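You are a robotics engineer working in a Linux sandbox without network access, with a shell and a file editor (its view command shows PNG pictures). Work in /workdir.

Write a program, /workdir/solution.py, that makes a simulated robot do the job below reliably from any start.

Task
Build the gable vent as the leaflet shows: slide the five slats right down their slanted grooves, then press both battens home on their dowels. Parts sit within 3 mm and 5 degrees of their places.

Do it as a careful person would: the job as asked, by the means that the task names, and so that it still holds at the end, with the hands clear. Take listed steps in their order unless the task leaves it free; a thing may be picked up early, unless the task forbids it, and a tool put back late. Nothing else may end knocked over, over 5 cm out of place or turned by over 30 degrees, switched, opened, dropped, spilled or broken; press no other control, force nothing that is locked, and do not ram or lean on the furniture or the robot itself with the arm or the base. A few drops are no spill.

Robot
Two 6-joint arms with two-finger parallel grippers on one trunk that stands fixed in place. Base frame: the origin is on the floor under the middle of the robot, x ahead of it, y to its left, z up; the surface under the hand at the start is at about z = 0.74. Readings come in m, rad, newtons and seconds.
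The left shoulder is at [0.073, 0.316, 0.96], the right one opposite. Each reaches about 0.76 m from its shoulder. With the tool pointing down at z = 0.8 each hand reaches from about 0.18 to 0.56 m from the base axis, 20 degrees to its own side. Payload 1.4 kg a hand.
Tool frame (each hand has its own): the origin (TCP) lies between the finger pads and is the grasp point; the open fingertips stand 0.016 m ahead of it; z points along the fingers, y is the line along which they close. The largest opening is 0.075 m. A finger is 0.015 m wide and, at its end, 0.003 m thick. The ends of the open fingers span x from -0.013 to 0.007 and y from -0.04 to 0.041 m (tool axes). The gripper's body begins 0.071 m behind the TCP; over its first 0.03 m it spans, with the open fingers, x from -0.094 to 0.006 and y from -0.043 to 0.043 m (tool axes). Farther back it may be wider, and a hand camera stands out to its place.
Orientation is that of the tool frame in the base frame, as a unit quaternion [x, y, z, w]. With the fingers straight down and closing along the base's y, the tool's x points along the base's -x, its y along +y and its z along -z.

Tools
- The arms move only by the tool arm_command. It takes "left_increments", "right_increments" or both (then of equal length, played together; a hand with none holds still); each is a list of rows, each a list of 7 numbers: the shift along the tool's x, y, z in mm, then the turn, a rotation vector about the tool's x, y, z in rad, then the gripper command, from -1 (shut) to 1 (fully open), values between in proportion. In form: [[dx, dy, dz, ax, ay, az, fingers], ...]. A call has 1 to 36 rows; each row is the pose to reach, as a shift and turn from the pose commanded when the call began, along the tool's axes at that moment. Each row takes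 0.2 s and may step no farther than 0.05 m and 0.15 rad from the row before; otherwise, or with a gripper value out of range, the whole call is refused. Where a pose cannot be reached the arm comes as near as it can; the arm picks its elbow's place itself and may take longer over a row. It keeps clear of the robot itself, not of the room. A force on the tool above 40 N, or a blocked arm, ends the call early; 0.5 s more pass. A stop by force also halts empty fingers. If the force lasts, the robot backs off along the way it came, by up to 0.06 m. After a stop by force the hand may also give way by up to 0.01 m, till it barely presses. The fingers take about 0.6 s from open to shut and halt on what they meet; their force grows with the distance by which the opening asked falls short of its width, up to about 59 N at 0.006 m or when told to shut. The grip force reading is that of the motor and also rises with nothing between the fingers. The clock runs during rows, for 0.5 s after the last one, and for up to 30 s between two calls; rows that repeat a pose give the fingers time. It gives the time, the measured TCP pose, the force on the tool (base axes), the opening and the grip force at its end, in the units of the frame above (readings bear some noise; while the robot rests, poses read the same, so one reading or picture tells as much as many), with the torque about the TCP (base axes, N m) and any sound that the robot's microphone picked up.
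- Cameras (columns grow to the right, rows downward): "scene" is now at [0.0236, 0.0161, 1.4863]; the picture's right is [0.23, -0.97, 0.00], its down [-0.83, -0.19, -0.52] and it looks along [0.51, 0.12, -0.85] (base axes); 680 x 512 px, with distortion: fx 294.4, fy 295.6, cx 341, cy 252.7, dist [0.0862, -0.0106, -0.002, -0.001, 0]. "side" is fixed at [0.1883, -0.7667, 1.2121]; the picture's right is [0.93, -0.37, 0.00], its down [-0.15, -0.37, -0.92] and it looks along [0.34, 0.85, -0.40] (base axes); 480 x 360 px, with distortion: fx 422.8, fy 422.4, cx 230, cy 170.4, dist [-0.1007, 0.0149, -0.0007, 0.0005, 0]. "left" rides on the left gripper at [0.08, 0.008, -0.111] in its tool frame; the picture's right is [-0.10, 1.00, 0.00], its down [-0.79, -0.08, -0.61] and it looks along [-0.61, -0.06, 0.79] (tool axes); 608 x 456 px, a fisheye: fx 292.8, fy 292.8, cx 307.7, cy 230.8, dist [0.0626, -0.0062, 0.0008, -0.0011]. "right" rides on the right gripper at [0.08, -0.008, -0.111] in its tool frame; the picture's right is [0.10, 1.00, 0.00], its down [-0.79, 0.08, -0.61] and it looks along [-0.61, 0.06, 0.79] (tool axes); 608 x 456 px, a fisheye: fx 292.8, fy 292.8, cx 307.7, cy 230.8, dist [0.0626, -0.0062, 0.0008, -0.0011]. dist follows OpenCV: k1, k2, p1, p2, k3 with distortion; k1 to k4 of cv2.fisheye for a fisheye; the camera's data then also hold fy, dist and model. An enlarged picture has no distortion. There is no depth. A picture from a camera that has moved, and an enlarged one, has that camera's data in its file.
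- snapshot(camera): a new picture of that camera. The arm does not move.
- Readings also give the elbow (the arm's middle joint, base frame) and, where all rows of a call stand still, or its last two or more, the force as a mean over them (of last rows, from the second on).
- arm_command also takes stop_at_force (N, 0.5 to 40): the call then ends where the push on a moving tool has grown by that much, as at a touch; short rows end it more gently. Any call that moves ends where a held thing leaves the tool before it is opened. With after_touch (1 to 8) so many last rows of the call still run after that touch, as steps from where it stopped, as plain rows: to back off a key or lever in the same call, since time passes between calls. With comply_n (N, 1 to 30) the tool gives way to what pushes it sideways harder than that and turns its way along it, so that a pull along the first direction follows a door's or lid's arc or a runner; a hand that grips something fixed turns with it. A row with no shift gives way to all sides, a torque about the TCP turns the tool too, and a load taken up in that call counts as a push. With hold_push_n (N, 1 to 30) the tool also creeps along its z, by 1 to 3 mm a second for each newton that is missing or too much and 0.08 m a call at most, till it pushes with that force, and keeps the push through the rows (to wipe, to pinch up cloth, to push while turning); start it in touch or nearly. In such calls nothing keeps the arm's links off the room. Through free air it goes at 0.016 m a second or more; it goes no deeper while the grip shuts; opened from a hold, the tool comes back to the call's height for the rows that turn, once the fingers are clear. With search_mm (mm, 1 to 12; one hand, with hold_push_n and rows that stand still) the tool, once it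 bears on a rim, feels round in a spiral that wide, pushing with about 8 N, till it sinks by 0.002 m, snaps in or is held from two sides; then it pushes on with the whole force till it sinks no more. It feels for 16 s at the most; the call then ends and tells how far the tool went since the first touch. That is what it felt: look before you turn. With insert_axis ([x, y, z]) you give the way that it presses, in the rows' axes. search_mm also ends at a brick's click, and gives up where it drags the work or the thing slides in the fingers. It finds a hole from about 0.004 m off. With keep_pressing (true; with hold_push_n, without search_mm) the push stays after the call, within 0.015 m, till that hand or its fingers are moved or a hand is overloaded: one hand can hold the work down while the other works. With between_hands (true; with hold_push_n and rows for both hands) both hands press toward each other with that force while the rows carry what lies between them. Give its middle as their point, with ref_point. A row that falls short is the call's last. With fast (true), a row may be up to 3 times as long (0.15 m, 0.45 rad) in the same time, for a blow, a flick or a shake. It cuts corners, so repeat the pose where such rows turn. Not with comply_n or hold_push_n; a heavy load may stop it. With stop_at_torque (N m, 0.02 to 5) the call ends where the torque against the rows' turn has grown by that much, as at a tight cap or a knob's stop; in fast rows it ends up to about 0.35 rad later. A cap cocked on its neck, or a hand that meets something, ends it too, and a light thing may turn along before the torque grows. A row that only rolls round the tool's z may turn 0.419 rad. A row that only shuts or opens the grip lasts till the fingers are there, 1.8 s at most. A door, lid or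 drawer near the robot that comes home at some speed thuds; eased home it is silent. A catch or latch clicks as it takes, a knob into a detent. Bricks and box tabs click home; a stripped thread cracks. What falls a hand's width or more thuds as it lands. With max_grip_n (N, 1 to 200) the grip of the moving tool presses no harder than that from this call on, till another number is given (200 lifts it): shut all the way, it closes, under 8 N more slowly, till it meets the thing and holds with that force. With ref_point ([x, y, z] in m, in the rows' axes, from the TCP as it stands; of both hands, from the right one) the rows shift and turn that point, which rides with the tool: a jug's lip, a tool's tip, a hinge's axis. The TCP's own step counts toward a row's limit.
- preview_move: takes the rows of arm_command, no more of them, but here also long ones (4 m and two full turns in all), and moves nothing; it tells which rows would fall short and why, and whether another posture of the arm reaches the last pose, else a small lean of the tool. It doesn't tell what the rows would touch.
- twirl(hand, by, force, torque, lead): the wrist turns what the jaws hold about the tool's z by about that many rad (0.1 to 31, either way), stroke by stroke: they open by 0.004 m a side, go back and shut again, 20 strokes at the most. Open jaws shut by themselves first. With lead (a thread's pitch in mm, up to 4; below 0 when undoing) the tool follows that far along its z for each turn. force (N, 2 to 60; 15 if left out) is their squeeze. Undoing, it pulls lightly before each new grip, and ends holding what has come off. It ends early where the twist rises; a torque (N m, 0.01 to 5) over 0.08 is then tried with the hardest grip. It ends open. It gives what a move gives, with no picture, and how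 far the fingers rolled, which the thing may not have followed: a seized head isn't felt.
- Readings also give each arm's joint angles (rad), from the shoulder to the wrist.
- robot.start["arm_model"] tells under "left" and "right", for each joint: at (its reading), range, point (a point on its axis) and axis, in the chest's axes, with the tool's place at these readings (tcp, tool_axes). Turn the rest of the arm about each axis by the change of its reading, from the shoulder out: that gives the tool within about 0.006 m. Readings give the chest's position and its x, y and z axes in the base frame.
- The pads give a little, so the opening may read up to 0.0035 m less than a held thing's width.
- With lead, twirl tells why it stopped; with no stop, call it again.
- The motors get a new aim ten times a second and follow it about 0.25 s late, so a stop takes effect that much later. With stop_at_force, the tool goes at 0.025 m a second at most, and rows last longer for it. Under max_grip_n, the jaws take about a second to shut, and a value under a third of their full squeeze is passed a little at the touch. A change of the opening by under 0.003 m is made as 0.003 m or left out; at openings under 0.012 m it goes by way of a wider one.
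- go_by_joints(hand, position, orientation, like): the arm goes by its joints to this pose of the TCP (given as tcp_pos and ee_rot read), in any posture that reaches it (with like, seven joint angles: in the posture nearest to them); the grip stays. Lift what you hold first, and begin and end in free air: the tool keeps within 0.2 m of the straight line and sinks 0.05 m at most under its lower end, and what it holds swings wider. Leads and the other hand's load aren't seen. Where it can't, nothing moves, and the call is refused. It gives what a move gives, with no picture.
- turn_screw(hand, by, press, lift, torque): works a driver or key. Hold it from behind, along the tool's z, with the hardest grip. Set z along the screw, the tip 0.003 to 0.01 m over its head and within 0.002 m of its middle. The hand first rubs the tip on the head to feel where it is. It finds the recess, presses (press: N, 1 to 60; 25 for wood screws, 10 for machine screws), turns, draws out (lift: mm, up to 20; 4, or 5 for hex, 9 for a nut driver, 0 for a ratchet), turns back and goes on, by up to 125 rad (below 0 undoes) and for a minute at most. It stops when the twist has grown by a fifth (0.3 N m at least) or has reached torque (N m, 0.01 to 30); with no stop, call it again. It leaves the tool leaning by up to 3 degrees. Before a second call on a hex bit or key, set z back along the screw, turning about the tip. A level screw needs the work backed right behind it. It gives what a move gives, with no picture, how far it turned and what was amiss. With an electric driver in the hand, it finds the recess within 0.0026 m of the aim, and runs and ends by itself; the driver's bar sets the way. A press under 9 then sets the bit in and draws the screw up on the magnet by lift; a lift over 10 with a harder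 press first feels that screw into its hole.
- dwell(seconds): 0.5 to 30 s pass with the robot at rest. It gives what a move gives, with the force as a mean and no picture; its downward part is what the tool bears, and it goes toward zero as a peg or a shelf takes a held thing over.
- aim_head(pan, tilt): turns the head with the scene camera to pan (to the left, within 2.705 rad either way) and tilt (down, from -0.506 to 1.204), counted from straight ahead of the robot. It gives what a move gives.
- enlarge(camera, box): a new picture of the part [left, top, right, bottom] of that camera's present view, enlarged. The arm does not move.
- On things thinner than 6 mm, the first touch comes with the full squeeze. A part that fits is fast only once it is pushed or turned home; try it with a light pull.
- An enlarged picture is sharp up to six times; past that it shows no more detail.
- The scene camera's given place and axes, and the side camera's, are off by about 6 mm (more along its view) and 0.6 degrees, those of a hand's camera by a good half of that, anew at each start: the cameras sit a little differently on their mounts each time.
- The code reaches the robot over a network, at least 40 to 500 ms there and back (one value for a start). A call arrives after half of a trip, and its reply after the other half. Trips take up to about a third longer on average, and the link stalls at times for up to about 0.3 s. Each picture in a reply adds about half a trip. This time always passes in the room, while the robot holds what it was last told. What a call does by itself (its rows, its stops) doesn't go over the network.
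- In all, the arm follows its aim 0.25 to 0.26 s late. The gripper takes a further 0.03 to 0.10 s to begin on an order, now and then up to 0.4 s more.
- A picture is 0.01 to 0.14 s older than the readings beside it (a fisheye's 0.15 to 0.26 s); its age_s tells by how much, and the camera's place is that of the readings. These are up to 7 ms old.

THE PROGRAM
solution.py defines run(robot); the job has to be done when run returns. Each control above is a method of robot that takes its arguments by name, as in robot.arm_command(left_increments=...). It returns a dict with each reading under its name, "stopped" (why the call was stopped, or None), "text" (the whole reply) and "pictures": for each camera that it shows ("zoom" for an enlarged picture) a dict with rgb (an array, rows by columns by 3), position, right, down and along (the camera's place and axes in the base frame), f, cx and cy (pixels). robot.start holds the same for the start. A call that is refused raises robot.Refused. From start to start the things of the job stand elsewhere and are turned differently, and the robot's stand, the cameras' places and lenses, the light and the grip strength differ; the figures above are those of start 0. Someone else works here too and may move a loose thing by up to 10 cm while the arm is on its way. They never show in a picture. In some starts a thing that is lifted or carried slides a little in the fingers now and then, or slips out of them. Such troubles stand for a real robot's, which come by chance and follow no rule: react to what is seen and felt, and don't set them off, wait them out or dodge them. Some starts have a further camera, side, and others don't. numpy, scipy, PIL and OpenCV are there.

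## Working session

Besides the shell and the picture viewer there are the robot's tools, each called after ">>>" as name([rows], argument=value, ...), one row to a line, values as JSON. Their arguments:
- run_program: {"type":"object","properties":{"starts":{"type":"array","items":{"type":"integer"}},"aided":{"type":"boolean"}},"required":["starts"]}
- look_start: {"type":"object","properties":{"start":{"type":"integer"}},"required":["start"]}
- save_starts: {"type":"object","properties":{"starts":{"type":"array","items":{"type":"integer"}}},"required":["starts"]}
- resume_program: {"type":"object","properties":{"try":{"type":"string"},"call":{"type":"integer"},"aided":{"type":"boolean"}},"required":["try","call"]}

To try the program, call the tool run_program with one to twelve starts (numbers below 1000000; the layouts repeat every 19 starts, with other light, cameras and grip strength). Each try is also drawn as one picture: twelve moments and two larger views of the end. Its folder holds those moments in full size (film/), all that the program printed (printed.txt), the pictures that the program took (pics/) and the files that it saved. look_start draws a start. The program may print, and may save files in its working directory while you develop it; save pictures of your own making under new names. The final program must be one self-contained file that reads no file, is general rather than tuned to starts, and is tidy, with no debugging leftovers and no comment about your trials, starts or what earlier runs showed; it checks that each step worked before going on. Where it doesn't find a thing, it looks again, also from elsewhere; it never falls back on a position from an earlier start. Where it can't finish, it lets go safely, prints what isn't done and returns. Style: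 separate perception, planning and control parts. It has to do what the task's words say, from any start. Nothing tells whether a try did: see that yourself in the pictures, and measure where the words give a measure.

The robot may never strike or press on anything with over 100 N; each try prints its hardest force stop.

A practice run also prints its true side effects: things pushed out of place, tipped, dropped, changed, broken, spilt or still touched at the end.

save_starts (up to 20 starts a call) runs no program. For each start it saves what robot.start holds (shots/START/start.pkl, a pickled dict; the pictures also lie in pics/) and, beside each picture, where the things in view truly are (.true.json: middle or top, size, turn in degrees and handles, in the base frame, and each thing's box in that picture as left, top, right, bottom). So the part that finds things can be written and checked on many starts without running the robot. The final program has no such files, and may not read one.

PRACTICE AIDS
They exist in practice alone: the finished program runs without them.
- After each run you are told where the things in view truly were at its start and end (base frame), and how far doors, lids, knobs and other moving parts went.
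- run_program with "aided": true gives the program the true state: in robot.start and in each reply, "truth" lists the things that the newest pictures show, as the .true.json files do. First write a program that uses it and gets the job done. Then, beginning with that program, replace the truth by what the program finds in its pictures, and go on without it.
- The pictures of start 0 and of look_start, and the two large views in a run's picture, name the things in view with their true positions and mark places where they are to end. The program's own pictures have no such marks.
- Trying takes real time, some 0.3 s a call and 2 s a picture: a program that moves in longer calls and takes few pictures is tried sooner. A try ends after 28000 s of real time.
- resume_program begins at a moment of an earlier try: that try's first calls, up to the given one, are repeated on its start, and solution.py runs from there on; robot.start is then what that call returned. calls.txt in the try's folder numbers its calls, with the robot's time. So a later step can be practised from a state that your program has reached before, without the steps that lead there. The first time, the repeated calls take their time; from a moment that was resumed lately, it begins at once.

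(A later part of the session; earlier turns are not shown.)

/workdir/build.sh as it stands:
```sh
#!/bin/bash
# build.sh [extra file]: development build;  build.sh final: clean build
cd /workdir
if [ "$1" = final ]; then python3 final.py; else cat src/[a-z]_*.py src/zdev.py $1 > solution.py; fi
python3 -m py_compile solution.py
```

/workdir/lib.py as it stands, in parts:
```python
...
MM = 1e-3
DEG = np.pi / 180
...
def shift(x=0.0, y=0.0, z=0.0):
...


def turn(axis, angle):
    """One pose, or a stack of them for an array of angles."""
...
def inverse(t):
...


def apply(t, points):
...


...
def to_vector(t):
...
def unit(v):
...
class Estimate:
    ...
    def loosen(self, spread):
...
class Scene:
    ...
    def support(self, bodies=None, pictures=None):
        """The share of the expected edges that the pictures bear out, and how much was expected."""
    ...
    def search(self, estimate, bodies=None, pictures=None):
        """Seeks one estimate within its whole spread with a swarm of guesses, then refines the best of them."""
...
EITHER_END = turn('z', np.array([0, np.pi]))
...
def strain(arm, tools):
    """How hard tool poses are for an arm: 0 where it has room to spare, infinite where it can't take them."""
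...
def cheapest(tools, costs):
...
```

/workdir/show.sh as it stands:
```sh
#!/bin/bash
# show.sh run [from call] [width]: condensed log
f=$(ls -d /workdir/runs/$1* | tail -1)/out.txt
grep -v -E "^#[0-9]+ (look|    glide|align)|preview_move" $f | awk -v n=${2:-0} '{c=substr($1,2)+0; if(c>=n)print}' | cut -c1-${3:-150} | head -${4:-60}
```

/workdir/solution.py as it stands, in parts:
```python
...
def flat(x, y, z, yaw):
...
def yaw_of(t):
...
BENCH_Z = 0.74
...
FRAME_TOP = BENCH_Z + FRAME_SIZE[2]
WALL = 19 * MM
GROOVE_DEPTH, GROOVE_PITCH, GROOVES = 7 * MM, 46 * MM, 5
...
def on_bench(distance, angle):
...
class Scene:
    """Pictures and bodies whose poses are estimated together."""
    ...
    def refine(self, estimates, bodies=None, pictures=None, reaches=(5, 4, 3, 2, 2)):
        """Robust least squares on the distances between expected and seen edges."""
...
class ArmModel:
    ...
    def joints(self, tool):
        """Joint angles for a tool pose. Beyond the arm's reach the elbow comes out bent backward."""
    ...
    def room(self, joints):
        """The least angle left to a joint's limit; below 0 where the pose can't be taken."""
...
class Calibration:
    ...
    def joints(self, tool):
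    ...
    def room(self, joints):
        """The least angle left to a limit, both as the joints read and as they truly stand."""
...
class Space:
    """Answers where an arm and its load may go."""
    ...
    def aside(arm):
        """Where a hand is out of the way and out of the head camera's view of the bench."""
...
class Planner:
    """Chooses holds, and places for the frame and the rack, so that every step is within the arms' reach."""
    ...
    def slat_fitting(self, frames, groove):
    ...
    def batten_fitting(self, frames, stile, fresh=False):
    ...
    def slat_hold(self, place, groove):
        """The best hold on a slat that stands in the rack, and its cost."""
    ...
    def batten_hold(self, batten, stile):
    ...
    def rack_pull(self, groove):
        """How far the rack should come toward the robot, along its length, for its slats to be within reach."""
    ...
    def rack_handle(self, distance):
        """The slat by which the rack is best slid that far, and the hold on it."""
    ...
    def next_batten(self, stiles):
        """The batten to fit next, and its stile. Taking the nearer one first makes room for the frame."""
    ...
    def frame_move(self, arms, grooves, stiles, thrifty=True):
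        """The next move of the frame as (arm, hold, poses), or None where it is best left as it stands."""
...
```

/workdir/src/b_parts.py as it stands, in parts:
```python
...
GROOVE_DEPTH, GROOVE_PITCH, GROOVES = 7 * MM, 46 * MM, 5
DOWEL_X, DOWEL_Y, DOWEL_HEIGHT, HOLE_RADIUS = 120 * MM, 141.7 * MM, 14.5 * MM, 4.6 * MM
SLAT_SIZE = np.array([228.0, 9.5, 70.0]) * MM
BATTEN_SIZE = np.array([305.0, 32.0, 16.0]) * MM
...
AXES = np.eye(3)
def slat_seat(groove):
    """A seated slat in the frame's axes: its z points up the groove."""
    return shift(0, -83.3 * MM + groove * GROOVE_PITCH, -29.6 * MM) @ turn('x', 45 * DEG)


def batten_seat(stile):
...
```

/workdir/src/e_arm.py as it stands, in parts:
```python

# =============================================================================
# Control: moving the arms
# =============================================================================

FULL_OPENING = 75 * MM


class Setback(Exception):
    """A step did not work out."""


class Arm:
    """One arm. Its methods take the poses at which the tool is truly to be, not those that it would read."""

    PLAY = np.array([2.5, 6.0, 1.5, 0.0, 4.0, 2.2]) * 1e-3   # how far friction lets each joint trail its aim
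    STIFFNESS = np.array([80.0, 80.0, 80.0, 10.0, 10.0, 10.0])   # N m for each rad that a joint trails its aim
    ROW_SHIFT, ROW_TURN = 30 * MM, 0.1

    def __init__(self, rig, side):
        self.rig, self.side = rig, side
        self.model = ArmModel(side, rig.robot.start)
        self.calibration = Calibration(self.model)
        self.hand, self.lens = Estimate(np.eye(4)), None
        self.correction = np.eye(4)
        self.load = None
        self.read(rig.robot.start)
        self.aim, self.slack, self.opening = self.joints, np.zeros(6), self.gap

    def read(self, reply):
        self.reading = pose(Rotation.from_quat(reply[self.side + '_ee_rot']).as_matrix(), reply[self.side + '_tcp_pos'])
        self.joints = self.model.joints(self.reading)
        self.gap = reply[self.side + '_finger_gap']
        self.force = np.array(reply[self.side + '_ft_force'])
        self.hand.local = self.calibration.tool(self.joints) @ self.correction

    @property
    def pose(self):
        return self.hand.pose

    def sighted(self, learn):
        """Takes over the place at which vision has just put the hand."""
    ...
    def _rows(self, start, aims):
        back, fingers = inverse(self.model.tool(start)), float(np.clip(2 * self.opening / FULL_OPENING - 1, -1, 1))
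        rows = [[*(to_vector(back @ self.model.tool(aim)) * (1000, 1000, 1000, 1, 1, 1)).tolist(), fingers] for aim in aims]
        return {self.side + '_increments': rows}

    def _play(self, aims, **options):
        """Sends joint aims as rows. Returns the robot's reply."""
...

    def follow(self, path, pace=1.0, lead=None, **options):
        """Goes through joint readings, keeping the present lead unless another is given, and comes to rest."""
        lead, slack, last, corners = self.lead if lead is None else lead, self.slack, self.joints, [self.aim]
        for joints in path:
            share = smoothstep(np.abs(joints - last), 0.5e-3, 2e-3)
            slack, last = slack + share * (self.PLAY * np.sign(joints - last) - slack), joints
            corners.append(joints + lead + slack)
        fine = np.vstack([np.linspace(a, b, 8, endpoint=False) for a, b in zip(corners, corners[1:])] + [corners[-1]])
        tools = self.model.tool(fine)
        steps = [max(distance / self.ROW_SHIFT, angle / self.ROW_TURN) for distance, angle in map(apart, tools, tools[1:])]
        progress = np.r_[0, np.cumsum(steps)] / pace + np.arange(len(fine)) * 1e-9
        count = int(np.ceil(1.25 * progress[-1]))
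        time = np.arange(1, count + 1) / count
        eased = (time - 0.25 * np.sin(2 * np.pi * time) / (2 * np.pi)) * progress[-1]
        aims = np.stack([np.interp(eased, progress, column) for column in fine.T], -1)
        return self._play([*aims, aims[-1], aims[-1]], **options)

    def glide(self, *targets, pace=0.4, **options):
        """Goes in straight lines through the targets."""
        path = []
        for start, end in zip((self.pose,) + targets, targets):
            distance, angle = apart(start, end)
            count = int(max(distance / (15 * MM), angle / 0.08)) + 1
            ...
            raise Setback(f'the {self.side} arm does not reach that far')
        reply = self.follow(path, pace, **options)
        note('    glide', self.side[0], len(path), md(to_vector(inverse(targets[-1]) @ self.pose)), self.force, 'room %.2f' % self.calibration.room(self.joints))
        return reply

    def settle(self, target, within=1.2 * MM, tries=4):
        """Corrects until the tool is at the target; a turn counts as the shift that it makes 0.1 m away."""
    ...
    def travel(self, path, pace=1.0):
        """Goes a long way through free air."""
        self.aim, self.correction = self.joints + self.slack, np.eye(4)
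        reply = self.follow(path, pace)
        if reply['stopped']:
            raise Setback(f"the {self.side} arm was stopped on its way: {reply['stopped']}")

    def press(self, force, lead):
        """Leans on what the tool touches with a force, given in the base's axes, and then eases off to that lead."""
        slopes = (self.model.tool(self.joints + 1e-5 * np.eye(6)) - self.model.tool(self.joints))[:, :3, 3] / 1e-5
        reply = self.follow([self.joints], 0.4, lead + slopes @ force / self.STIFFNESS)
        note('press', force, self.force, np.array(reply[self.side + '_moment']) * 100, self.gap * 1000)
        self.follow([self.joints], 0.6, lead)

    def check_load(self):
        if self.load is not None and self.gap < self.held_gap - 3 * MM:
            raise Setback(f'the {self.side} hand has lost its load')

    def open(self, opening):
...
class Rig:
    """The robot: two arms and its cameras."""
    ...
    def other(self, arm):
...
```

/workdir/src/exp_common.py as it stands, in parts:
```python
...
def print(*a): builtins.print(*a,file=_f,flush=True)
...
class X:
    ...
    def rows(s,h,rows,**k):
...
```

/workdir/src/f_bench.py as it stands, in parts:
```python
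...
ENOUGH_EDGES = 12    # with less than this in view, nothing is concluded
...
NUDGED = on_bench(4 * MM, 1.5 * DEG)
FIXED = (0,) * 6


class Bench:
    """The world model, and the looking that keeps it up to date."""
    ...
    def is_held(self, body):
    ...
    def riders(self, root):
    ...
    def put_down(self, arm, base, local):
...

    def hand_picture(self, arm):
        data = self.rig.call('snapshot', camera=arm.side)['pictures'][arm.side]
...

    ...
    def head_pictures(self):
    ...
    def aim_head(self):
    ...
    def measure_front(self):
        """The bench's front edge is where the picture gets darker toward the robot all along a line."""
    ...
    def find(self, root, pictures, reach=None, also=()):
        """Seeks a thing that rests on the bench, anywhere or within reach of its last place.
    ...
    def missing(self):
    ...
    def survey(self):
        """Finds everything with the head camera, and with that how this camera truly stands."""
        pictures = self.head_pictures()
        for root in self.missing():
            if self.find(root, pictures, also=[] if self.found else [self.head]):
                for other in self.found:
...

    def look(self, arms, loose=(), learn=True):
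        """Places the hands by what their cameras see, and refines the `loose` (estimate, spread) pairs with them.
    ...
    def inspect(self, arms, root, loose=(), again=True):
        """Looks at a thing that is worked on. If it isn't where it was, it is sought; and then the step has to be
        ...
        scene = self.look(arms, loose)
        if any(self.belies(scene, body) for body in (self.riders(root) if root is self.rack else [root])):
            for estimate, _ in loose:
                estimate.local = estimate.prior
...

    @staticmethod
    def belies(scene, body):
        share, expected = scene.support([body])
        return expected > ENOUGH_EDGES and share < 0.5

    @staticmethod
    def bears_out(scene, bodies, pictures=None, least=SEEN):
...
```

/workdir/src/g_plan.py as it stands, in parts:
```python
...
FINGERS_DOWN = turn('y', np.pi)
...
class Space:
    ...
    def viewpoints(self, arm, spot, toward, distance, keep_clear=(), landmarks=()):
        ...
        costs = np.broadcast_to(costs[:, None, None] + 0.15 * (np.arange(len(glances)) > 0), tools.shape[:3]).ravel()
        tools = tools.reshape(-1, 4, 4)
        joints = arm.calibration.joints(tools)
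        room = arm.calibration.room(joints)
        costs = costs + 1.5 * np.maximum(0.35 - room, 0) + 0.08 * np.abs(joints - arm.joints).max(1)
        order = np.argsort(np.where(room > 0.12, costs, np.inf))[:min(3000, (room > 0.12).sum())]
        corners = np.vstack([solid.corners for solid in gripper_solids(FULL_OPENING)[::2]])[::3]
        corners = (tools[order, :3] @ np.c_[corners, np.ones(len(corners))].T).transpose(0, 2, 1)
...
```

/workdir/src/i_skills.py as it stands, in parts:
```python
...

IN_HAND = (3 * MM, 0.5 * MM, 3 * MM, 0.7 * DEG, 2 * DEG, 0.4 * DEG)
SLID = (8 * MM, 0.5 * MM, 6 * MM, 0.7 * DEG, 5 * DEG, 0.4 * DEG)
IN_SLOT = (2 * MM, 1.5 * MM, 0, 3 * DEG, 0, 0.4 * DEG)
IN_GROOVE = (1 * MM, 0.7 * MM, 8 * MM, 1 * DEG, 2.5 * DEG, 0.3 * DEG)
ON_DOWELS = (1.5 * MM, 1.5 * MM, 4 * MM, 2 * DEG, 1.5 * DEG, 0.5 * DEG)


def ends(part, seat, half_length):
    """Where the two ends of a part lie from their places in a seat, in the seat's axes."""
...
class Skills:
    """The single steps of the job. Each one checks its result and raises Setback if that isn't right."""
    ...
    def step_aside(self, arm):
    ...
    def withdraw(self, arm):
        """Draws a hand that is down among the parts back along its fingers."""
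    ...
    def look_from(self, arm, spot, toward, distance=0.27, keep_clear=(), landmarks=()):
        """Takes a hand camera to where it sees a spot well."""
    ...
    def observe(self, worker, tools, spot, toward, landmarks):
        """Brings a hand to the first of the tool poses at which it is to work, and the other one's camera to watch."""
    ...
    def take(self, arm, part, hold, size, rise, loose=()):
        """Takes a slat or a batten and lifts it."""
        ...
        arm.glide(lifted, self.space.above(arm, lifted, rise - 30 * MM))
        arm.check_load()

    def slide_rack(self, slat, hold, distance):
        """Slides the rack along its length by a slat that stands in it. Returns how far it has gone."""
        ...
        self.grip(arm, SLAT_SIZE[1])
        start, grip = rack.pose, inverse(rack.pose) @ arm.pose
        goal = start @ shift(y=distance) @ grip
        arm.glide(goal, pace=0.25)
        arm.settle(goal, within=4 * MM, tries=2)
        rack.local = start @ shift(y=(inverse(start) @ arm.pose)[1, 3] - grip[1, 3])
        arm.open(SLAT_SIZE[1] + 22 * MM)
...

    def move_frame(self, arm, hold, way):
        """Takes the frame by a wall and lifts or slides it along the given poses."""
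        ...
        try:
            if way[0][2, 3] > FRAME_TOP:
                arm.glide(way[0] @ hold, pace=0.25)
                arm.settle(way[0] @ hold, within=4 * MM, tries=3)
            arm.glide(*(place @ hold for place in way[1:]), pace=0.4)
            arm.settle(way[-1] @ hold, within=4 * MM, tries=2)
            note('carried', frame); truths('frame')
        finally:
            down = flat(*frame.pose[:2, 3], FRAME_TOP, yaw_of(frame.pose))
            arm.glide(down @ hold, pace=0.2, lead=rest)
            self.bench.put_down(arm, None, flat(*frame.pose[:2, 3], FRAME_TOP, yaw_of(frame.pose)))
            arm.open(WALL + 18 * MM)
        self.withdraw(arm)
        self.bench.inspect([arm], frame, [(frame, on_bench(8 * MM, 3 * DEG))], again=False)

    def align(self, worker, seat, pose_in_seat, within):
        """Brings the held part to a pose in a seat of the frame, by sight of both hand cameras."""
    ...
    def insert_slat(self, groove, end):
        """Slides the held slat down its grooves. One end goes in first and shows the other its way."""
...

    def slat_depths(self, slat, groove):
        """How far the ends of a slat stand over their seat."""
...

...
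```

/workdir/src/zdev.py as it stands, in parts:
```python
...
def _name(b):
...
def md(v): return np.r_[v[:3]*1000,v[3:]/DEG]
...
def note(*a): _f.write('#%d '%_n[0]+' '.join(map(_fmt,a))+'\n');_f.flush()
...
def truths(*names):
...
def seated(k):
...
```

```bash
cd /workdir && python3 - <<'EOF'
import re
def sub(path, old, new, count=1):
    s=open(path).read()
    assert old in s, (path, old)
    open(path,'w').write(s.replace(old,new,count))

# nominal slat seat: (-0.35, +0.5) mm in the seat's axes
sub('src/b_parts.py', "shift(0, -83.3 * MM + groove * GROOVE_PITCH, -29.6 * MM)", "shift(0, -83.9 * MM + groove * GROOVE_PITCH, -29.5 * MM)")

sub('src/e_arm.py', '''        rows = [[*(to_vector(back @ self.model.tool(aim)) * (1000, 1000, 1000, 1, 1, 1)).tolist(), fingers] for aim in aims]
        return {self.side + '_increments': rows}
''', '''        rows, last = [], np.zeros(3)
        for aim in aims:
            offset, rotation = np.split(to_vector(back @ self.model.tool(aim)), 2)
            last = min(rotation, rotation - 2 * np.pi * unit(rotation), key=lambda v: np.linalg.norm(v - last))
            rows.append([*(offset / MM).tolist(), *last.tolist(), fingers])
        return {self.side + '_increments': rows}
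''')

sub('src/g_plan.py', '''        tools = tools.reshape(-1, 4, 4)
''', '''        tools = tools.reshape(-1, 4, 4)
        cameras = tools @ arm.lens.local
        for landmark in landmarks:
            x, y, z = unit(np.einsum('nji,nj->ni', cameras[:, :3, :3], landmark - cameras[:, :3, 3])).T
            costs = costs + 0.25 * ((np.abs(x) > 0.75) | (y < -0.62) | (y > 0.6 * np.abs(x) - 0.15) | (y > 0.15) | (z < 0.6))
''')

sub('src/f_bench.py', '''FIXED = (0,) * 6
''', '''IN_HAND = (3 * MM, 0.5 * MM, 3 * MM, 0.7 * DEG, 2 * DEG, 0.4 * DEG)
SLID = (8 * MM, 0.5 * MM, 6 * MM, 0.7 * DEG, 5 * DEG, 0.4 * DEG)
IN_SLOT = (2 * MM, 2.5 * MM, 0, 4.5 * DEG, 0, 0.4 * DEG)
IN_GROOVE = (1 * MM, 0.3 * MM, 8 * MM, 0.3 * DEG, 2.5 * DEG, 0.1 * DEG)
ON_DOWELS = (0.4 * MM, 0.4 * MM, 4 * MM, 1 * DEG, 1.5 * DEG, 0.15 * DEG)
''')
sub('src/i_skills.py', '''IN_HAND = (3 * MM, 0.5 * MM, 3 * MM, 0.7 * DEG, 2 * DEG, 0.4 * DEG)
SLID = (8 * MM, 0.5 * MM, 6 * MM, 0.7 * DEG, 5 * DEG, 0.4 * DEG)
IN_SLOT = (2 * MM, 1.5 * MM, 0, 3 * DEG, 0, 0.4 * DEG)
IN_GROOVE = (1 * MM, 0.7 * MM, 8 * MM, 1 * DEG, 2.5 * DEG, 0.3 * DEG)
ON_DOWELS = (1.5 * MM, 1.5 * MM, 4 * MM, 2 * DEG, 1.5 * DEG, 0.5 * DEG)

''', '''ON_THE_DOWELS = DOWEL_HEIGHT - 3 * MM   # an end that is lower than this has its dowel in its hole

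''')
sub('src/f_bench.py', '''        if any(self.belies(scene, body) for body in (self.riders(root) if root is self.rack else [root])):
''', '''        parts = self.riders(root) if root is self.rack else [root]
        for slat in parts if root is self.rack else ():
            if self.belies(scene, slat, 0.65):
                scene.search(slat.loosen(IN_SLOT), [slat])
        if any(self.belies(scene, part) for part in parts):
''')
sub('src/f_bench.py', '''    def belies(scene, body):
        share, expected = scene.support([body])
        return expected > ENOUGH_EDGES and share < 0.5
''', '''    def belies(scene, body, least=0.5):
        share, expected = scene.support([body])
        return expected > ENOUGH_EDGES and share < least
''')

sub('src/i_skills.py', '''        start, grip = rack.pose, inverse(rack.pose) @ arm.pose
        goal = start @ shift(y=distance) @ grip
        arm.glide(goal, pace=0.25)
        arm.settle(goal, within=4 * MM, tries=2)
''', '''        start, grip, rest = rack.pose, inverse(rack.pose) @ arm.pose, arm.lead
        goal = start @ shift(y=distance + 5 * MM * np.sign(distance)) @ grip
        arm.glide(goal, pace=0.25)
        arm.settle(goal, within=4 * MM, tries=2)
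        arm.glide(arm.pose @ inverse(grip) @ shift(y=-5 * MM * np.sign(distance)) @ grip, lead=rest)
''')
s=open('src/i_skills.py').read()
a=s.index("    def slat_depths(self")
s=s[:a]+'''    def heights(self, part, seat, half_length, spread):
        """How far the ends of a fitted part stand over its seat. The part stays noted at its seat."""
        frame, noted = self.bench.frame, part.local
        scene = self.bench.inspect(self.rig.arms, frame, [(part, spread)])
        heights = ends(part, frame.pose @ seat, half_length)[:, 2] if not self.bench.belies(scene, part, 0.45) else None
        part.local = noted
        return heights

    def poke(self, arm, spot, way, forces, holds):
        """Pushes on a spot of the frame's parts with shut fingertips; both it and the way are in the frame's axes."""
        frame, snaps = self.bench.frame, self.rig.snaps
        tools = shift(*spot) @ holds @ shift(z=-FINGERTIP)
        tool, cost = cheapest(tools, strain(arm, frame.pose @ tools) + 0.1 * np.arange(len(tools)))
        if not np.isfinite(cost):
            raise Setback(f'the {arm.side} arm does not reach the spot to push on')

        def touching(depth):
            return frame.pose @ shift(*(depth * way)) @ tool

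        arm.opening = 0.0
        self.observe(arm, [shift(z=40 * MM) @ touching(-15 * MM), touching(0)], apply(frame.pose, spot), AXES[2], [])
        arm.settle(touching(-15 * MM))
        self.bench.inspect(self.rig.arms, frame)
        rest = arm.lead
        arm.glide(touching(-15 * MM), touching(6 * MM), pace=0.15)
        for force in forces:
            if self.rig.snaps == snaps:
                arm.press(force * frame.pose[:3, :3] @ way, rest)
        arm.glide(touching(-30 * MM), lead=rest)
        self.withdraw(arm)

    def push_slat(self, groove, heights):
        """Pushes a slat that has stuck down its grooves, nearer to its higher end."""
        seat = slat_seat(groove)
        spot = apply(seat, (np.clip(8 * (heights[0] - heights[1]), -0.06, 0.06), 0, SLAT_SIZE[2] / 2 + heights.mean()))
        leans = turn('x', np.array([15, 0, 25]) * DEG)[:, None] @ EITHER_END @ FINGERS_DOWN
        self.poke(self.rig.left, spot, -seat[:3, 2], (10, 10), leans.reshape(-1, 4, 4))

    def push_batten(self, stile, heights):
        """Presses on a batten that is not yet home, by its higher end."""
        end = int(heights[1] > heights[0])
        spot = apply(batten_seat(stile), ((0.11, -0.11)[end], 0, BATTEN_SIZE[2] / 2 + heights[end]))
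        leans = turn('z', np.arange(0, 360, 45) * DEG) @ turn('y', np.array([0, 12, -12]) * DEG)[:, None] @ FINGERS_DOWN
        leans = leans.reshape(-1, 4, 4)
        arm = min(self.rig.arms, key=lambda a: strain(a, self.bench.frame.pose @ shift(*spot) @ leans).min())
        self.poke(arm, spot, -AXES[2], PRESSES, leans)

    def seek_dowels(self, arm, seat, places):
        """Sweeps those ends of the held batten that still stand on top of their dowels to and fro, keeping the push."""
        high, start, targets = places[:, 2] > ON_THE_DOWELS, inverse(seat) @ arm.pose, []
        pattern = ((0, 5), (0, -6), (0, 0)) + ((4, 0), (4, 5), (-4, 5), (-4, -5), (4, -5), (0, 0)) * bool(high.all())
        for along, across in np.array(pattern) * MM:
            moves = high * (across * -np.sign(places[high, 1].mean()) - places[:, 1])
            targets.append(seat @ shift(along - high.all() * places[:, 0].mean(), moves.mean())
                           @ turn('z', (moves[0] - moves[1]) / (2 * DOWEL_Y)) @ start)
        arm.glide(*targets, pace=0.08)

    def place_batten(self, stile, end):
        """Sets the held batten on its dowels and presses it down."""
        arm, frame, seat = self.rig.right, self.bench.frame, batten_seat(stile)
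        batten = arm.load

        def tool(height):
            return frame.pose @ seat @ shift(z=height) @ end @ inverse(batten.local)

        holes = apply(frame.pose @ seat, [(x, 0, 30 * MM) for x in (-DOWEL_Y, DOWEL_Y)])
        outward = unit((self.rig.left.model.base - holes.mean(0)) * (1, 1, 0))
        self.observe(arm, [tool(45 * MM), tool(0)], holes.mean(0), 0.6 * outward + AXES[2], holes)
        self.align(arm, seat, shift(z=DOWEL_HEIGHT + 5 * MM) @ end, 0.8 * MM)
        rest, snaps = arm.lead, self.rig.snaps
        arm.glide(tool(-10 * MM), pace=0.1)
        for sweeps_left in (2, 1, 0):
            self.bench.inspect(self.rig.arms, frame, [(batten, IN_HAND)])
            places = ends(batten, frame.pose @ seat, DOWEL_Y)
            note('entered', (places / MM).ravel()); truths('batten')
            if places[:, 2].max() < ON_THE_DOWELS and np.abs(places[:, :2]).max() < 4 * MM:
                break
            if not sweeps_left or np.abs(places[:, :2]).max() > 6 * MM:
                arm.glide(tool(30 * MM), pace=0.25, lead=rest)
                raise Setback('the batten did not find its dowels')
            self.seek_dowels(arm, frame.pose @ seat, places)
        for force in PRESSES:
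            if self.rig.snaps == snaps:
                arm.press(-force * AXES[2], rest)
        arm.follow([arm.joints], lead=rest)
        self.bench.put_down(arm, frame, seat)
        arm.open(BATTEN_SIZE[1] + 16 * MM)
        self.withdraw(arm)
'''
s=s.replace("ON_THE_DOWELS = DOWEL","FINGERTIP = 17 * MM\nPRESSES = (20, 28, 35)   # newtons, tried in turn until a batten snaps home\nON_THE_DOWELS = DOWEL",1)
open('src/i_skills.py','w').write(s)
EOF
grep -n "FIXED" src/[a-z]_*.py
```

```text
(no output)
```

```bash
cd /workdir && python3 - <<'EOF'
def sub(path, old, new, count=1):
    s=open(path).read()
    assert old in s, (path, old)
    open(path,'w').write(s.replace(old,new,count))

sub('src/e_arm.py', '''        return self._play([*aims, aims[-1], aims[-1]], **options)
''', '''        stopped = self._play([*aims, aims[-1], aims[-1]])['stopped']
        if self.has_dropped():
            raise Setback(f'the {self.side} hand has lost its load')
        if stopped and not may_stop:
            raise Setback(f'the {self.side} arm was stopped: {stopped}')
''')
sub('src/e_arm.py', "def follow(self, path, pace=1.0, lead=None, **options):", "def follow(self, path, pace=1.0, lead=None, may_stop=False):")
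sub('src/e_arm.py', "def glide(self, *targets, pace=0.4, **options):", "def glide(self, *targets, pace=0.4, lead=None):")
sub('src/e_arm.py', '''        reply = self.follow(path, pace, **options)
''', '''        self.follow(path, pace, lead)
''')
sub('src/e_arm.py', '''self.calibration.room(self.joints))
        return reply
''', '''self.calibration.room(self.joints))
''')
sub('src/e_arm.py', '''        reply = self.follow(path, pace)
        if reply['stopped']:
            raise Setback(f"the {self.side} arm was stopped on its way: {reply['stopped']}")
''', '''        self.follow(path, pace)
''')
sub('src/e_arm.py', '''        reply = self.follow([self.joints], 0.4, lead + slopes @ force / self.STIFFNESS)
        note('press', force, self.force, np.array(reply[self.side + '_moment']) * 100, self.gap * 1000)
''', '''        self.follow([self.joints], 0.4, lead + slopes @ force / self.STIFFNESS, may_stop=True)
        note('press', force, self.force, self.gap * 1000)
''')
sub('src/e_arm.py', '''    def check_load(self):
        if self.load is not None and self.gap < self.held_gap - 3 * MM:
            raise Setback(f'the {self.side} hand has lost its load')
''', '''    def has_dropped(self):
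        return self.load is not None and self.gap < self.held_gap / 2
''')
sub('src/e_arm.py', "        self.load = None\n", "        self.load, self.held_gap = None, 0.0\n")
sub('src/i_skills.py', "        arm.check_load()\n", "")

sub('src/f_bench.py', '''    def hand_picture(self, arm):''', '''    def lose(self, arm):
        """Notes that a load has fallen: it is taken to lie below the hand until it has been found."""
        part, arm.load = arm.load, None
        height = FRAME_TOP if part is self.frame else BENCH_Z + BATTEN_SIZE[2] / 2
        part.base, part.local = None, flat(*part.pose[:2, 3], height, yaw_of(part.pose))

    def hand_picture(self, arm):''')
sub('src/f_bench.py', '''        """Finds everything with the head camera, and with that how this camera truly stands."""
        pictures = self.head_pictures()
''', '''        """Checks on everything with the head camera and seeks what is missing. Learns how this camera truly stands."""
        pictures = self.head_pictures()
        scene = Scene(pictures, self.bodies())
        for root in list(self.found):
            scene.refine([root.loosen(NUDGED)], self.riders(root))
            share, expected = scene.support(self.riders(root)) if self.riders(root) else (0, 0)
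            root.local = root.prior
            note('survey', root, share, expected)
            if expected > ENOUGH_EDGES and share < 0.5:
                self.found.remove(root)
''')

s=open('src/i_skills.py').read()
a=s.index("        try:\n            if way[0]"); b=s.index("        self.withdraw(arm)\n        self.bench.inspect([arm], frame, [(frame, on_bench(8")
s=s[:a]+'''        try:
            if way[0][2, 3] > FRAME_TOP:
                arm.glide(way[0] @ hold, pace=0.25)
                arm.settle(way[0] @ hold, within=4 * MM, tries=3)
            arm.glide(*(place @ hold for place in way[1:]), pace=0.4)
            arm.settle(way[-1] @ hold, within=4 * MM, tries=2)
            note('carried', frame); truths('frame')
        finally:
            if not arm.has_dropped():
                arm.glide(flat(*frame.pose[:2, 3], FRAME_TOP, yaw_of(frame.pose)) @ hold, pace=0.2, lead=rest)
                self.bench.put_down(arm, None, flat(*frame.pose[:2, 3], FRAME_TOP, yaw_of(frame.pose)))
                arm.open(WALL + 18 * MM)
'''+s[b:]
a=s.index("    def heights(self"); b=s.index("    def poke(self")
s=s[:a]+'''    def heights(self, part, seat, half_length, spread):
        """How far the ends of a fitted part stand over its seat. The part stays noted at its seat."""
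        frame, noted = self.bench.frame, part.local
        for arm in (None, *self.rig.arms):
            if arm is not None:
                spots = apply(frame.pose @ seat, [(x, 0, 20 * MM) for x in (-half_length, half_length)])
                self.step_aside(self.rig.other(arm))
                self.look_from(arm, spots.mean(0), unit(arm.model.base - spots.mean(0)) * 0.6 + AXES[2], landmarks=spots)
            scene = self.bench.inspect(self.rig.arms, frame, [(part, spread)])
            seen, places = self.bench.bears_out(scene, [part], least=0.5), ends(part, frame.pose @ seat, half_length)
            note('heights', places[:, 2] / MM, *scene.support([part]))
            part.local = noted
            if seen:
                return places[:, 2]
        raise Setback('a fitted part is not to be seen in its seat')

'''+s[b:]
open('src/i_skills.py','w').write(s)

open('src/j_job.py','w').write('''

# =============================================================================
# The job
# =============================================================================

class Job:
    """Keeps track of what is left to do and picks the next step from the state of things."""

    PATIENCE = 12   # steps, good or bad, that one part may take

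    def __init__(self, robot):
        self.rig = Rig(robot)
        self.bench = Bench(self.rig)
        self.space = Space(self.bench)
        self.planner = Planner(self.space)
        self.skills = Skills(self.rig, self.bench, self.space)
        self.grooves = list(reversed(range(GROOVES)))   # the empty ones, in the leaflet's order
        self.stiles = [-1, 1]
        self.check = None   # makes sure of the part that was fitted last
        self.rack_shift = 0.0
        self.calibrated = False

    def prepare(self):
        for arm in self.rig.arms:
            arm.travel([arm.calibration.joints(self.space.aside(arm))])
        self.bench.aim_head()
        self.bench.measure_front()
        self.bench.survey()
        note('front', self.bench.front, self.bench.found); truths('frame', 'rack', 'batten')

    def search(self):
        """Looks for what is missing with the hand cameras, from place to place over the bench."""
        bench = self.bench
        for y in (0.1, 0.4, -0.1, -0.4):
            arm = self.rig.left if y > 0 else self.rig.right
            self.skills.look_from(arm, np.array([bench.front + 0.22, y, BENCH_Z]), (-0.6, 0, 1), 0.38)
            pictures = bench.look([arm], learn=False).pictures
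            for root in bench.missing():
                bench.find(root, pictures, also=[] if bench.found else [arm.hand])
            self.skills.step_aside(arm)
            if not bench.missing():
                return
        raise Setback('not all parts are to be found')

    def calibrate(self):
        """Lets each hand camera see the parts from a few places, which shows how its arm truly stands."""
        bench = self.bench
        for arm, things in ((self.rig.left, [bench.frame, bench.rack]), (self.rig.right, [bench.frame, bench.battens[0]])):
            for thing in things:
                self.skills.look_from(arm, thing.pose[:3, 3], unit(arm.model.base - thing.pose[:3, 3]) * 0.7 + AXES[2], 0.33)
                if not bench.find(thing, bench.look([arm]).pictures, 0.13):
                    raise Setback('a thing is not where it was')
        self.calibrated = True

    def step(self):
        if self.bench.missing():
            return self.search()
        if not self.calibrated:
            return self.calibrate()
        if self.check is not None:
            return self.check()
        free = [arm for arm in self.rig.arms if arm.load is None]
        move = self.planner.frame_move(free, self.grooves, self.stiles, thrifty=self.rack_shift == 0 and len(free) == 2)
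        if move is not None:
            self.skills.move_frame(*move)
            note('frame', self.bench.frame); truths('frame')
        elif self.grooves:
            self.fit_slat(self.grooves[0]) if self.rig.left.load else self.fetch_slat(self.grooves[0])
        else:
            batten, stile = self.planner.next_batten(self.stiles)
            self.fit_batten(stile) if self.rig.right.load else self.fetch_batten(batten, stile)

    def fetch_slat(self, groove):
        slats = self.bench.riders(self.bench.rack)
        if len(slats) == 1 and self.rack_shift < -25 * MM:
            distance = -self.rack_shift
        else:
            distance = -self.planner.rack_pull(groove)
        if distance:
            handle, hold = self.planner.rack_handle(distance)
            self.rack_shift += self.skills.slide_rack(handle, hold, distance)
            note('rack', distance, self.rack_shift, self.bench.rack); truths('rack')
            return
        hold, cost = self.planner.slat_hold(slats[-1].pose, groove)
        note('take slat', cost, md(to_vector(hold)))
        self.skills.take(self.rig.left, slats[-1], hold, SLAT_SIZE, 95 * MM, [(slats[-1], IN_SLOT)])

    def fit_slat(self, groove):
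        slat = self.rig.left.load
        end, _ = cheapest(EITHER_END, self.planner.slat_fitting(self.bench.frame.pose[None], groove)[0, 0])
        try:
            self.skills.insert_slat(groove, end)
        finally:
            if slat.base is self.bench.frame:
                self.grooves.remove(groove)
                self.check = functools.partial(self.check_slat, slat, groove)

    def check_slat(self, slat, groove):
        measure = functools.partial(self.skills.heights, slat, slat_seat(groove), SLAT_SIZE[0] / 2, IN_GROOVE)
        heights = measure()
        seated(groove)
        if heights.max() > 2.8 * MM:
            self.skills.push_slat(groove, heights)
            if measure().max() > 4 * MM:
                raise Setback('a slat sticks in its grooves')
        self.check = None

    def fetch_batten(self, batten, stile):
        hold, cost = self.planner.batten_hold(batten, stile)
        note('take batten', cost, md(to_vector(hold)))
        self.skills.take(self.rig.right, batten, hold, BATTEN_SIZE, 100 * MM)

    def fit_batten(self, stile):
        batten, snaps = self.rig.right.load, self.rig.snaps
        end, _ = cheapest(EITHER_END, self.planner.batten_fitting(self.bench.frame.pose[None], stile)[0, 0])
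        try:
            self.skills.place_batten(stile, end)
        finally:
            if batten.base is self.bench.frame:
                self.stiles.remove(stile)
                self.check = functools.partial(self.check_batten, batten, stile, snaps)

    def check_batten(self, batten, stile, snaps):
        heights = self.skills.heights(batten, batten_seat(stile), DOWEL_Y, ON_DOWELS)
        truths('batten')
        if heights.max() < (3.5 if self.rig.snaps > snaps else 1.0) * MM:
            self.check = None
        else:
            self.skills.push_batten(stile, heights)

    def recover(self):
        """Gets the hands clear and takes stock."""
        for arm in self.rig.arms:
            if arm.has_dropped():
                self.bench.lose(arm)
            if arm.load is None and arm.opening < arm.gap:
                arm.open(arm.gap + 18 * MM)
            self.skills.withdraw(arm)
        for arm in self.rig.arms:
            self.skills.step_aside(arm)
        self.bench.survey()

    def left_to_do(self):
        return len(self.grooves) + len(self.stiles) + (self.check is not None)

    def do(self):
        self.prepare()
        steps, fewest, upset = 0, self.left_to_do(), False
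        while self.left_to_do() and steps < self.PATIENCE:
            try:
                self.recover() if upset else self.step()
                upset = False
            except Setback as setback:
                note('SETBACK', setback)
                upset = True
            steps, fewest = (steps + 1, fewest) if self.left_to_do() >= fewest else (0, self.left_to_do())
        for arm in self.rig.arms:
            self.skills.step_aside(arm)
        if self.left_to_do():
            print(f'Not done: {len(self.grooves)} slats and {len(self.stiles)} battens are not fitted.')


def run(robot):
    Job(robot).do()
''')
sub('src/j_job.py', "PATIENCE = 12 ", "PATIENCE = 16 ")
EOF
cat >> src/zdev.py <<'EOF'
_watch=watch
def watch(scene,arms,placed,estimates):
    _watch(scene,arms,placed,estimates)
    B=_B[0]
    with open('scenes.pkl','ab') as f:
        pickle.dump(dict(n=_n[0],cams=[(a.side,p.camera.pose,a.pose,a.reading,a.gap) for a,p in zip(arms,scene.pictures)],
          bodies=[(_name(b),b.pose,None if b.base is None else 'hand' if B.is_held(b) else _name(b.base)) for b in scene.bodies],
          screens=[(e.pose,s.corners) for e,s in scene.pictures[0].screens]),f)
EOF
cat > brief.sh <<'EOF'
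#!/bin/bash
# brief.sh run prefix: only the unusual lines of every start
for d in /workdir/runs/$1*; do echo "== $(basename $d) calls $(wc -l < $d/calls.txt) refused $(grep -c preview_move $d/out.txt) moves $(grep -c ' frame frame' $d/out.txt) rack $(grep -cE '^#[0-9]+ rack ' $d/out.txt) h: $(grep -E '^#[0-9]+ heights' $d/out.txt | sed 's/.*\[//;s/\].*//' | awk '{printf "%s ", ($1>$2?$1:$2)}') press: $(grep -E '^#[0-9]+ press' $d/out.txt | awk -F'[][]' '{split($2,a," ");printf "%s ",a[3]}') entries $(grep -c entered $d/out.txt)"; grep -E "SETBACK|  ! arm|Traceback" $d/out.txt | grep -v "None heard: snap" | cut -c1-${2:-140} | head -${3:-6}; tail -3 $d/printed.txt 2>/dev/null | cut -c1-200; done
EOF
./build.sh && python3 -m pyflakes solution.py 2>/dev/null | head
```

```text
(no output)
```

>>> run_program(starts=[3,7,12,14], aided=true)

```text
start 3: the program ran to its end; ended at 809 s after 437 calls; force stops 0; side effects: none; picture: runs/021_start3/film.png
truly, at the start (base frame, m): vent frame middle [0.499, 0.03, 0.779], turned -11.0 degrees; cedar slat middle [0.397, 0.428, 0.787], turned -112.0 degrees; cedar slat middle [0.448, 0.407, 0.787], turned -112.0 degrees; cedar slat middle [0.499, 0.386, 0.787], turned -112.0 degrees; cedar slat middle [0.55, 0.366, 0.787], turned -112.0 degrees; cedar slat middle [0.601, 0.345, 0.787], turned -112.0 degrees; cedar batten middle [0.45, -0.203, 0.748], turned -92.0 degrees; cedar batten middle [0.495, -0.277, 0.748], turned -92.0 degrees; slat rack middle [0.499, 0.386, 0.757], turned -112.0 degrees
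truly, at the end (base frame, m): vent frame middle [0.484, 0.063, 0.779], turned -61.0 degrees; cedar slat middle [0.41, 0.023, 0.774], turned 119.0 degrees; cedar slat middle [0.45, 0.045, 0.774], turned 119.0 degrees; cedar slat middle [0.491, 0.067, 0.774], turned 119.0 degrees; cedar slat middle [0.532, 0.088, 0.774], turned 119.0 degrees; cedar slat middle [0.572, 0.11, 0.774], turned 119.0 degrees; cedar batten middle [0.426, 0.168, 0.812], turned -61.0 degrees; cedar batten middle [0.541, -0.043, 0.812], turned -61.0 degrees; slat rack middle [0.502, 0.386, 0.757], turned -113.0 degrees

start 7: the program ran to its end; ended at 271 s after 145 calls; force stops 0; side effects: vent slat5 is still touched; picture: runs/021_start7/film.png
truly, at the start (base frame, m): vent frame middle [0.522, 0.113, 0.779], turned -96.0 degrees; cedar slat middle [0.422, 0.407, 0.787], turned -69.0 degrees; cedar slat middle [0.474, 0.427, 0.787], turned -69.0 degrees; cedar slat middle [0.525, 0.447, 0.787], turned -69.0 degrees; cedar slat middle [0.576, 0.467, 0.787], turned -69.0 degrees; cedar slat middle [0.628, 0.487, 0.787], turned -69.0 degrees; cedar batten middle [0.528, -0.12, 0.748], turned -94.0 degrees; cedar batten middle [0.502, -0.29, 0.748], turned 116.0 degrees; slat rack middle [0.525, 0.447, 0.757], turned -69.0 degrees
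truly, at the end (base frame, m): vent frame middle [0.499, 0.073, 0.779], turned -100.0 degrees; cedar slat middle [0.3, 0.361, 0.787], turned -69.0 degrees; cedar slat middle [0.353, 0.379, 0.787], turned -69.0 degrees; cedar slat middle [0.404, 0.4, 0.787], turned -69.0 degrees; cedar slat middle [0.455, 0.42, 0.787], turned -69.0 degrees; cedar slat middle [0.257, 0.516, 0.966], turned 180.0 degrees; cedar batten middle [0.528, -0.12, 0.748], turned -94.0 degrees; cedar batten middle [0.502, -0.29, 0.748], turned 116.0 degrees; slat rack middle [0.403, 0.4, 0.757], turned -69.0 degrees
Not done: 5 slats and 2 battens are not fitted.

start 12: the program ran to its end; ended at 868 s after 404 calls; force stops 0; side effects: none; picture: runs/021_start12/film.png
truly, at the start (base frame, m): vent frame middle [0.527, -0.114, 0.779], turned 84.0 degrees; cedar slat middle [0.415, 0.244, 0.787], turned -114.0 degrees; cedar slat middle [0.465, 0.222, 0.787], turned -114.0 degrees; cedar slat middle [0.516, 0.2, 0.787], turned -114.0 degrees; cedar slat middle [0.566, 0.178, 0.787], turned -114.0 degrees; cedar slat middle [0.616, 0.156, 0.787], turned -114.0 degrees; cedar batten middle [0.526, -0.291, 0.748], turned -90.0 degrees; cedar batten middle [0.528, -0.438, 0.748], turned -91.0 degrees; slat rack middle [0.516, 0.2, 0.757], turned -114.0 degrees
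truly, at the end (base frame, m): vent frame middle [0.417, -0.115, 0.779], turned -180.0 degrees; cedar slat middle [0.417, -0.031, 0.774], turned 0.0 degrees; cedar slat middle [0.416, -0.077, 0.774], turned -180.0 degrees; cedar slat middle [0.417, -0.123, 0.774], turned 0.0 degrees; cedar slat middle [0.417, -0.169, 0.774], turned 0.0 degrees; cedar slat middle [0.417, -0.215, 0.774], turned 0.0 degrees; cedar batten middle [0.537, -0.113, 0.812], turned 0.0 degrees; cedar batten middle [0.297, -0.116, 0.812], turned 0.0 degrees

start 14: the program ran to its end; ended at 447 s after 268 calls; force stops 0; side effects: vent batten1 is still touched; picture: runs/021_start14/film.png
truly, at the start (base frame, m): vent frame middle [0.512, 0.085, 0.779], turned -88.0 degrees; cedar slat middle [0.36, 0.353, 0.787], turned -75.0 degrees; cedar slat middle [0.414, 0.367, 0.787], turned -75.0 degrees; cedar slat middle [0.467, 0.382, 0.787], turned -75.0 degrees; cedar slat middle [0.52, 0.396, 0.787], turned -75.0 degrees; cedar slat middle [0.573, 0.411, 0.787], turned -75.0 degrees; cedar batten middle [0.553, -0.124, 0.748], turned 85.0 degrees; cedar batten middle [0.49, -0.307, 0.748], turned 101.0 degrees; slat rack middle [0.467, 0.382, 0.757], turned -75.0 degrees
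truly, at the end (base frame, m): vent frame middle [0.512, 0.085, 0.779], turned -88.0 degrees; cedar slat middle [0.429, 0.082, 0.774], turned -88.0 degrees; cedar slat middle [0.475, 0.085, 0.774], turned -88.0 degrees; cedar slat middle [0.521, 0.086, 0.774], turned -88.0 degrees; cedar slat middle [0.566, 0.088, 0.774], turned -88.0 degrees; cedar slat middle [0.612, 0.09, 0.774], turned -88.0 degrees; cedar batten middle [0.248, -0.523, 0.983], turned 91.0 degrees; cedar batten middle [0.49, -0.307, 0.748], turned 101.0 degrees; slat rack middle [0.464, 0.381, 0.757], turned -75.0 degrees
Not done: 0 slats and 2 battens are not fitted.
```

```bash
cd /workdir; ./brief.sh 021; ./show.sh 021_start7 20 150 30; ./show.sh 021_start14 200 150 30
```

```text
== 021_start12 calls 404 refused 0 moves 3 rack 2 h: 0.1 0.3 -0.1 -0.1 0.3 1.2 0.3  press: -20. -20.  entries 11
#305 SETBACK the batten did not find its dowels
#363 SETBACK the batten did not find its dowels
== 021_start14 calls 268 refused 0 moves 0 rack 2 h: 0.3 1.3 0.6 0.3 0.5  press:  entries 5
#210 SETBACK the left camera finds no place to look from
#218 SETBACK the left camera finds no place to look from
#226 SETBACK the left camera finds no place to look from
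#234 SETBACK the left camera finds no place to look from
#242 SETBACK the left camera finds no place to look from
#250 SETBACK the left camera finds no place to look from
Not done: 0 slats and 2 battens are not fitted.
== 021_start3 calls 437 refused 6 moves 2 rack 2 h: 0. 0.3 0.7 0.7 0.7 0.2 0.2  press: -20. -28. -35. -20. -28.  entries 10
#160 SETBACK the slat did not find its grooves
#205   ! arm_command None left hand out of reach, approached as far as the arm can: row 3 (row 3: joint 4 at its end (1 is at the shoulder);
#216 SETBACK the slat did not find its grooves
#236   ! arm_command None left hand out of reach, approached as far as the arm can: row 1 (row 1: joint 4 at its end (1 is at the shoulder);
#248 SETBACK the slat did not find its grooves
#380   ! arm_command stopped in row 21 (right hand): the arm was blocked; the commanded pose is now the measured one heard: snap
== 021_start7 calls 145 refused 0 moves 1 rack 1 h:  press:  entries 2
#64 SETBACK the left arm finds no free way
#88   ! arm_command None left hand out of reach, approached as far as the arm can: row 3 (row 3: the arm would meet the other arm; short by 
#91 SETBACK the slat did not find its grooves
#110   ! arm_command None left hand out of reach, approached as far as the arm can: row 2 (row 2: the arm would meet the other arm; short by
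#113 SETBACK the slat did not find its grooves
#123 SETBACK the left arm finds no free way
Not done: 5 slats and 2 battens are not fitted.
#21 find batten0@(501,-283,748|26.4) 0.878 [0.88 0.64 0.61 0.64 0.63]
#21 frame move 2.36 2 [left (0,-143,-16|180.0) (500,80,844|-100.0)]
#35 carried frame@(500,80,844|-100.1)
#35    truth vent frame [0.499, 0.074, 0.816] -100 1
#39 frame frame@(498,79,804|-100.1)
#39    truth vent frame [0.499, 0.073, 0.779] -100 0
#39 frame move 1.41 1.41 None
#54 rack -0.13 -0.131 rack@(400,406,787|-68.7)
#54    truth slat rack [0.403, 0.4, 0.757] -69 0
#54 take slat 0 [   0.    0.   31. -180.    0.    0.]
#64 SETBACK the left arm finds no free way
#71 survey batten1@(527,-112,748|-4.4) 0.931 49.8
#71 survey rack@(401,406,787|-69.0) 0.91 225
#71 survey batten0@(501,-283,748|26.5) 0.959 76.6
#71 survey frame@(498,79,804|-100.1) 0.964 238
#88   ! arm_command None left hand out of reach, approached as far as the arm can: row 3 (row 3: the arm would meet the other arm; short by 0.004 m an
#90 entered [  0.7  -1.   93.2   1.5  -1.4 113. ]
#91 SETBACK the slat did not find its grooves
#98 survey batten1@(527,-112,748|-4.4) 0.922 49.8
#98 survey rack@(401,406,787|-68.9) 0 0
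#98 survey batten0@(501,-283,748|26.5) 0.959 76.6
#98 survey frame@(498,79,804|-99.9) 0.874 174
#110   ! arm_command None left hand out of reach, approached as far as the arm can: row 2 (row 2: the arm would meet the other arm; short by 0.005 m a
#112 entered [ -0.2  -0.6  92.5   0.7  -1.7 112.6]
#113 SETBACK the slat did not find its grooves
#122 survey batten1@(527,-112,748|-4.4) 0.931 49.8
#122 survey rack@(401,406,787|-68.9) 0.911 225
#122 survey batten0@(501,-283,748|26.5) 0.959 76.6
#122 survey frame@(498,79,804|-99.9) 0.964 238
#123 SETBACK the left arm finds no free way
#210 SETBACK the left camera finds no place to look from
#216 survey batten1@(491,-301,748|11.1) 0.708 77.6
#216 survey rack@(463,389,787|-74.6) 0 0
#216 survey frame@(513,90,804|-87.5) 0.834 308
#218 SETBACK the left camera finds no place to look from
#224 survey batten1@(491,-301,748|11.1) 0.708 77.6
#224 survey rack@(463,389,787|-74.6) 0 0
#224 survey frame@(513,90,804|-87.5) 0.827 311
#226 SETBACK the left camera finds no place to look from
#232 survey batten1@(491,-301,748|11.1) 0.709 77.6
#232 survey rack@(463,389,787|-74.6) 0 0
#232 survey frame@(513,90,804|-87.5) 0.83 311
#234 SETBACK the left camera finds no place to look from
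#240 survey batten1@(491,-301,748|11.1) 0.708 77.6
#240 survey rack@(463,389,787|-74.6) 0 0
#240 survey frame@(513,90,804|-87.5) 0.831 311
#242 SETBACK the left camera finds no place to look from
#248 survey batten1@(491,-301,748|11.1) 0.708 77.6
#248 survey rack@(463,389,787|-74.6) 0 0
#248 survey frame@(513,90,804|-87.5) 0.832 311
#250 SETBACK the left camera finds no place to look from
#256 survey batten1@(491,-301,748|11.1) 0.709 77.6
#256 survey rack@(463,389,787|-74.6) 0 0
#256 survey frame@(513,90,804|-87.5) 0.833 311
#258 SETBACK the left camera finds no place to look from
#264 survey batten1@(491,-301,748|11.1) 0.709 77.6
#264 survey rack@(463,389,787|-74.6) 0 0
#264 survey frame@(513,90,804|-87.5) 0.831 311
#266 SETBACK the left camera finds no place to look from
```

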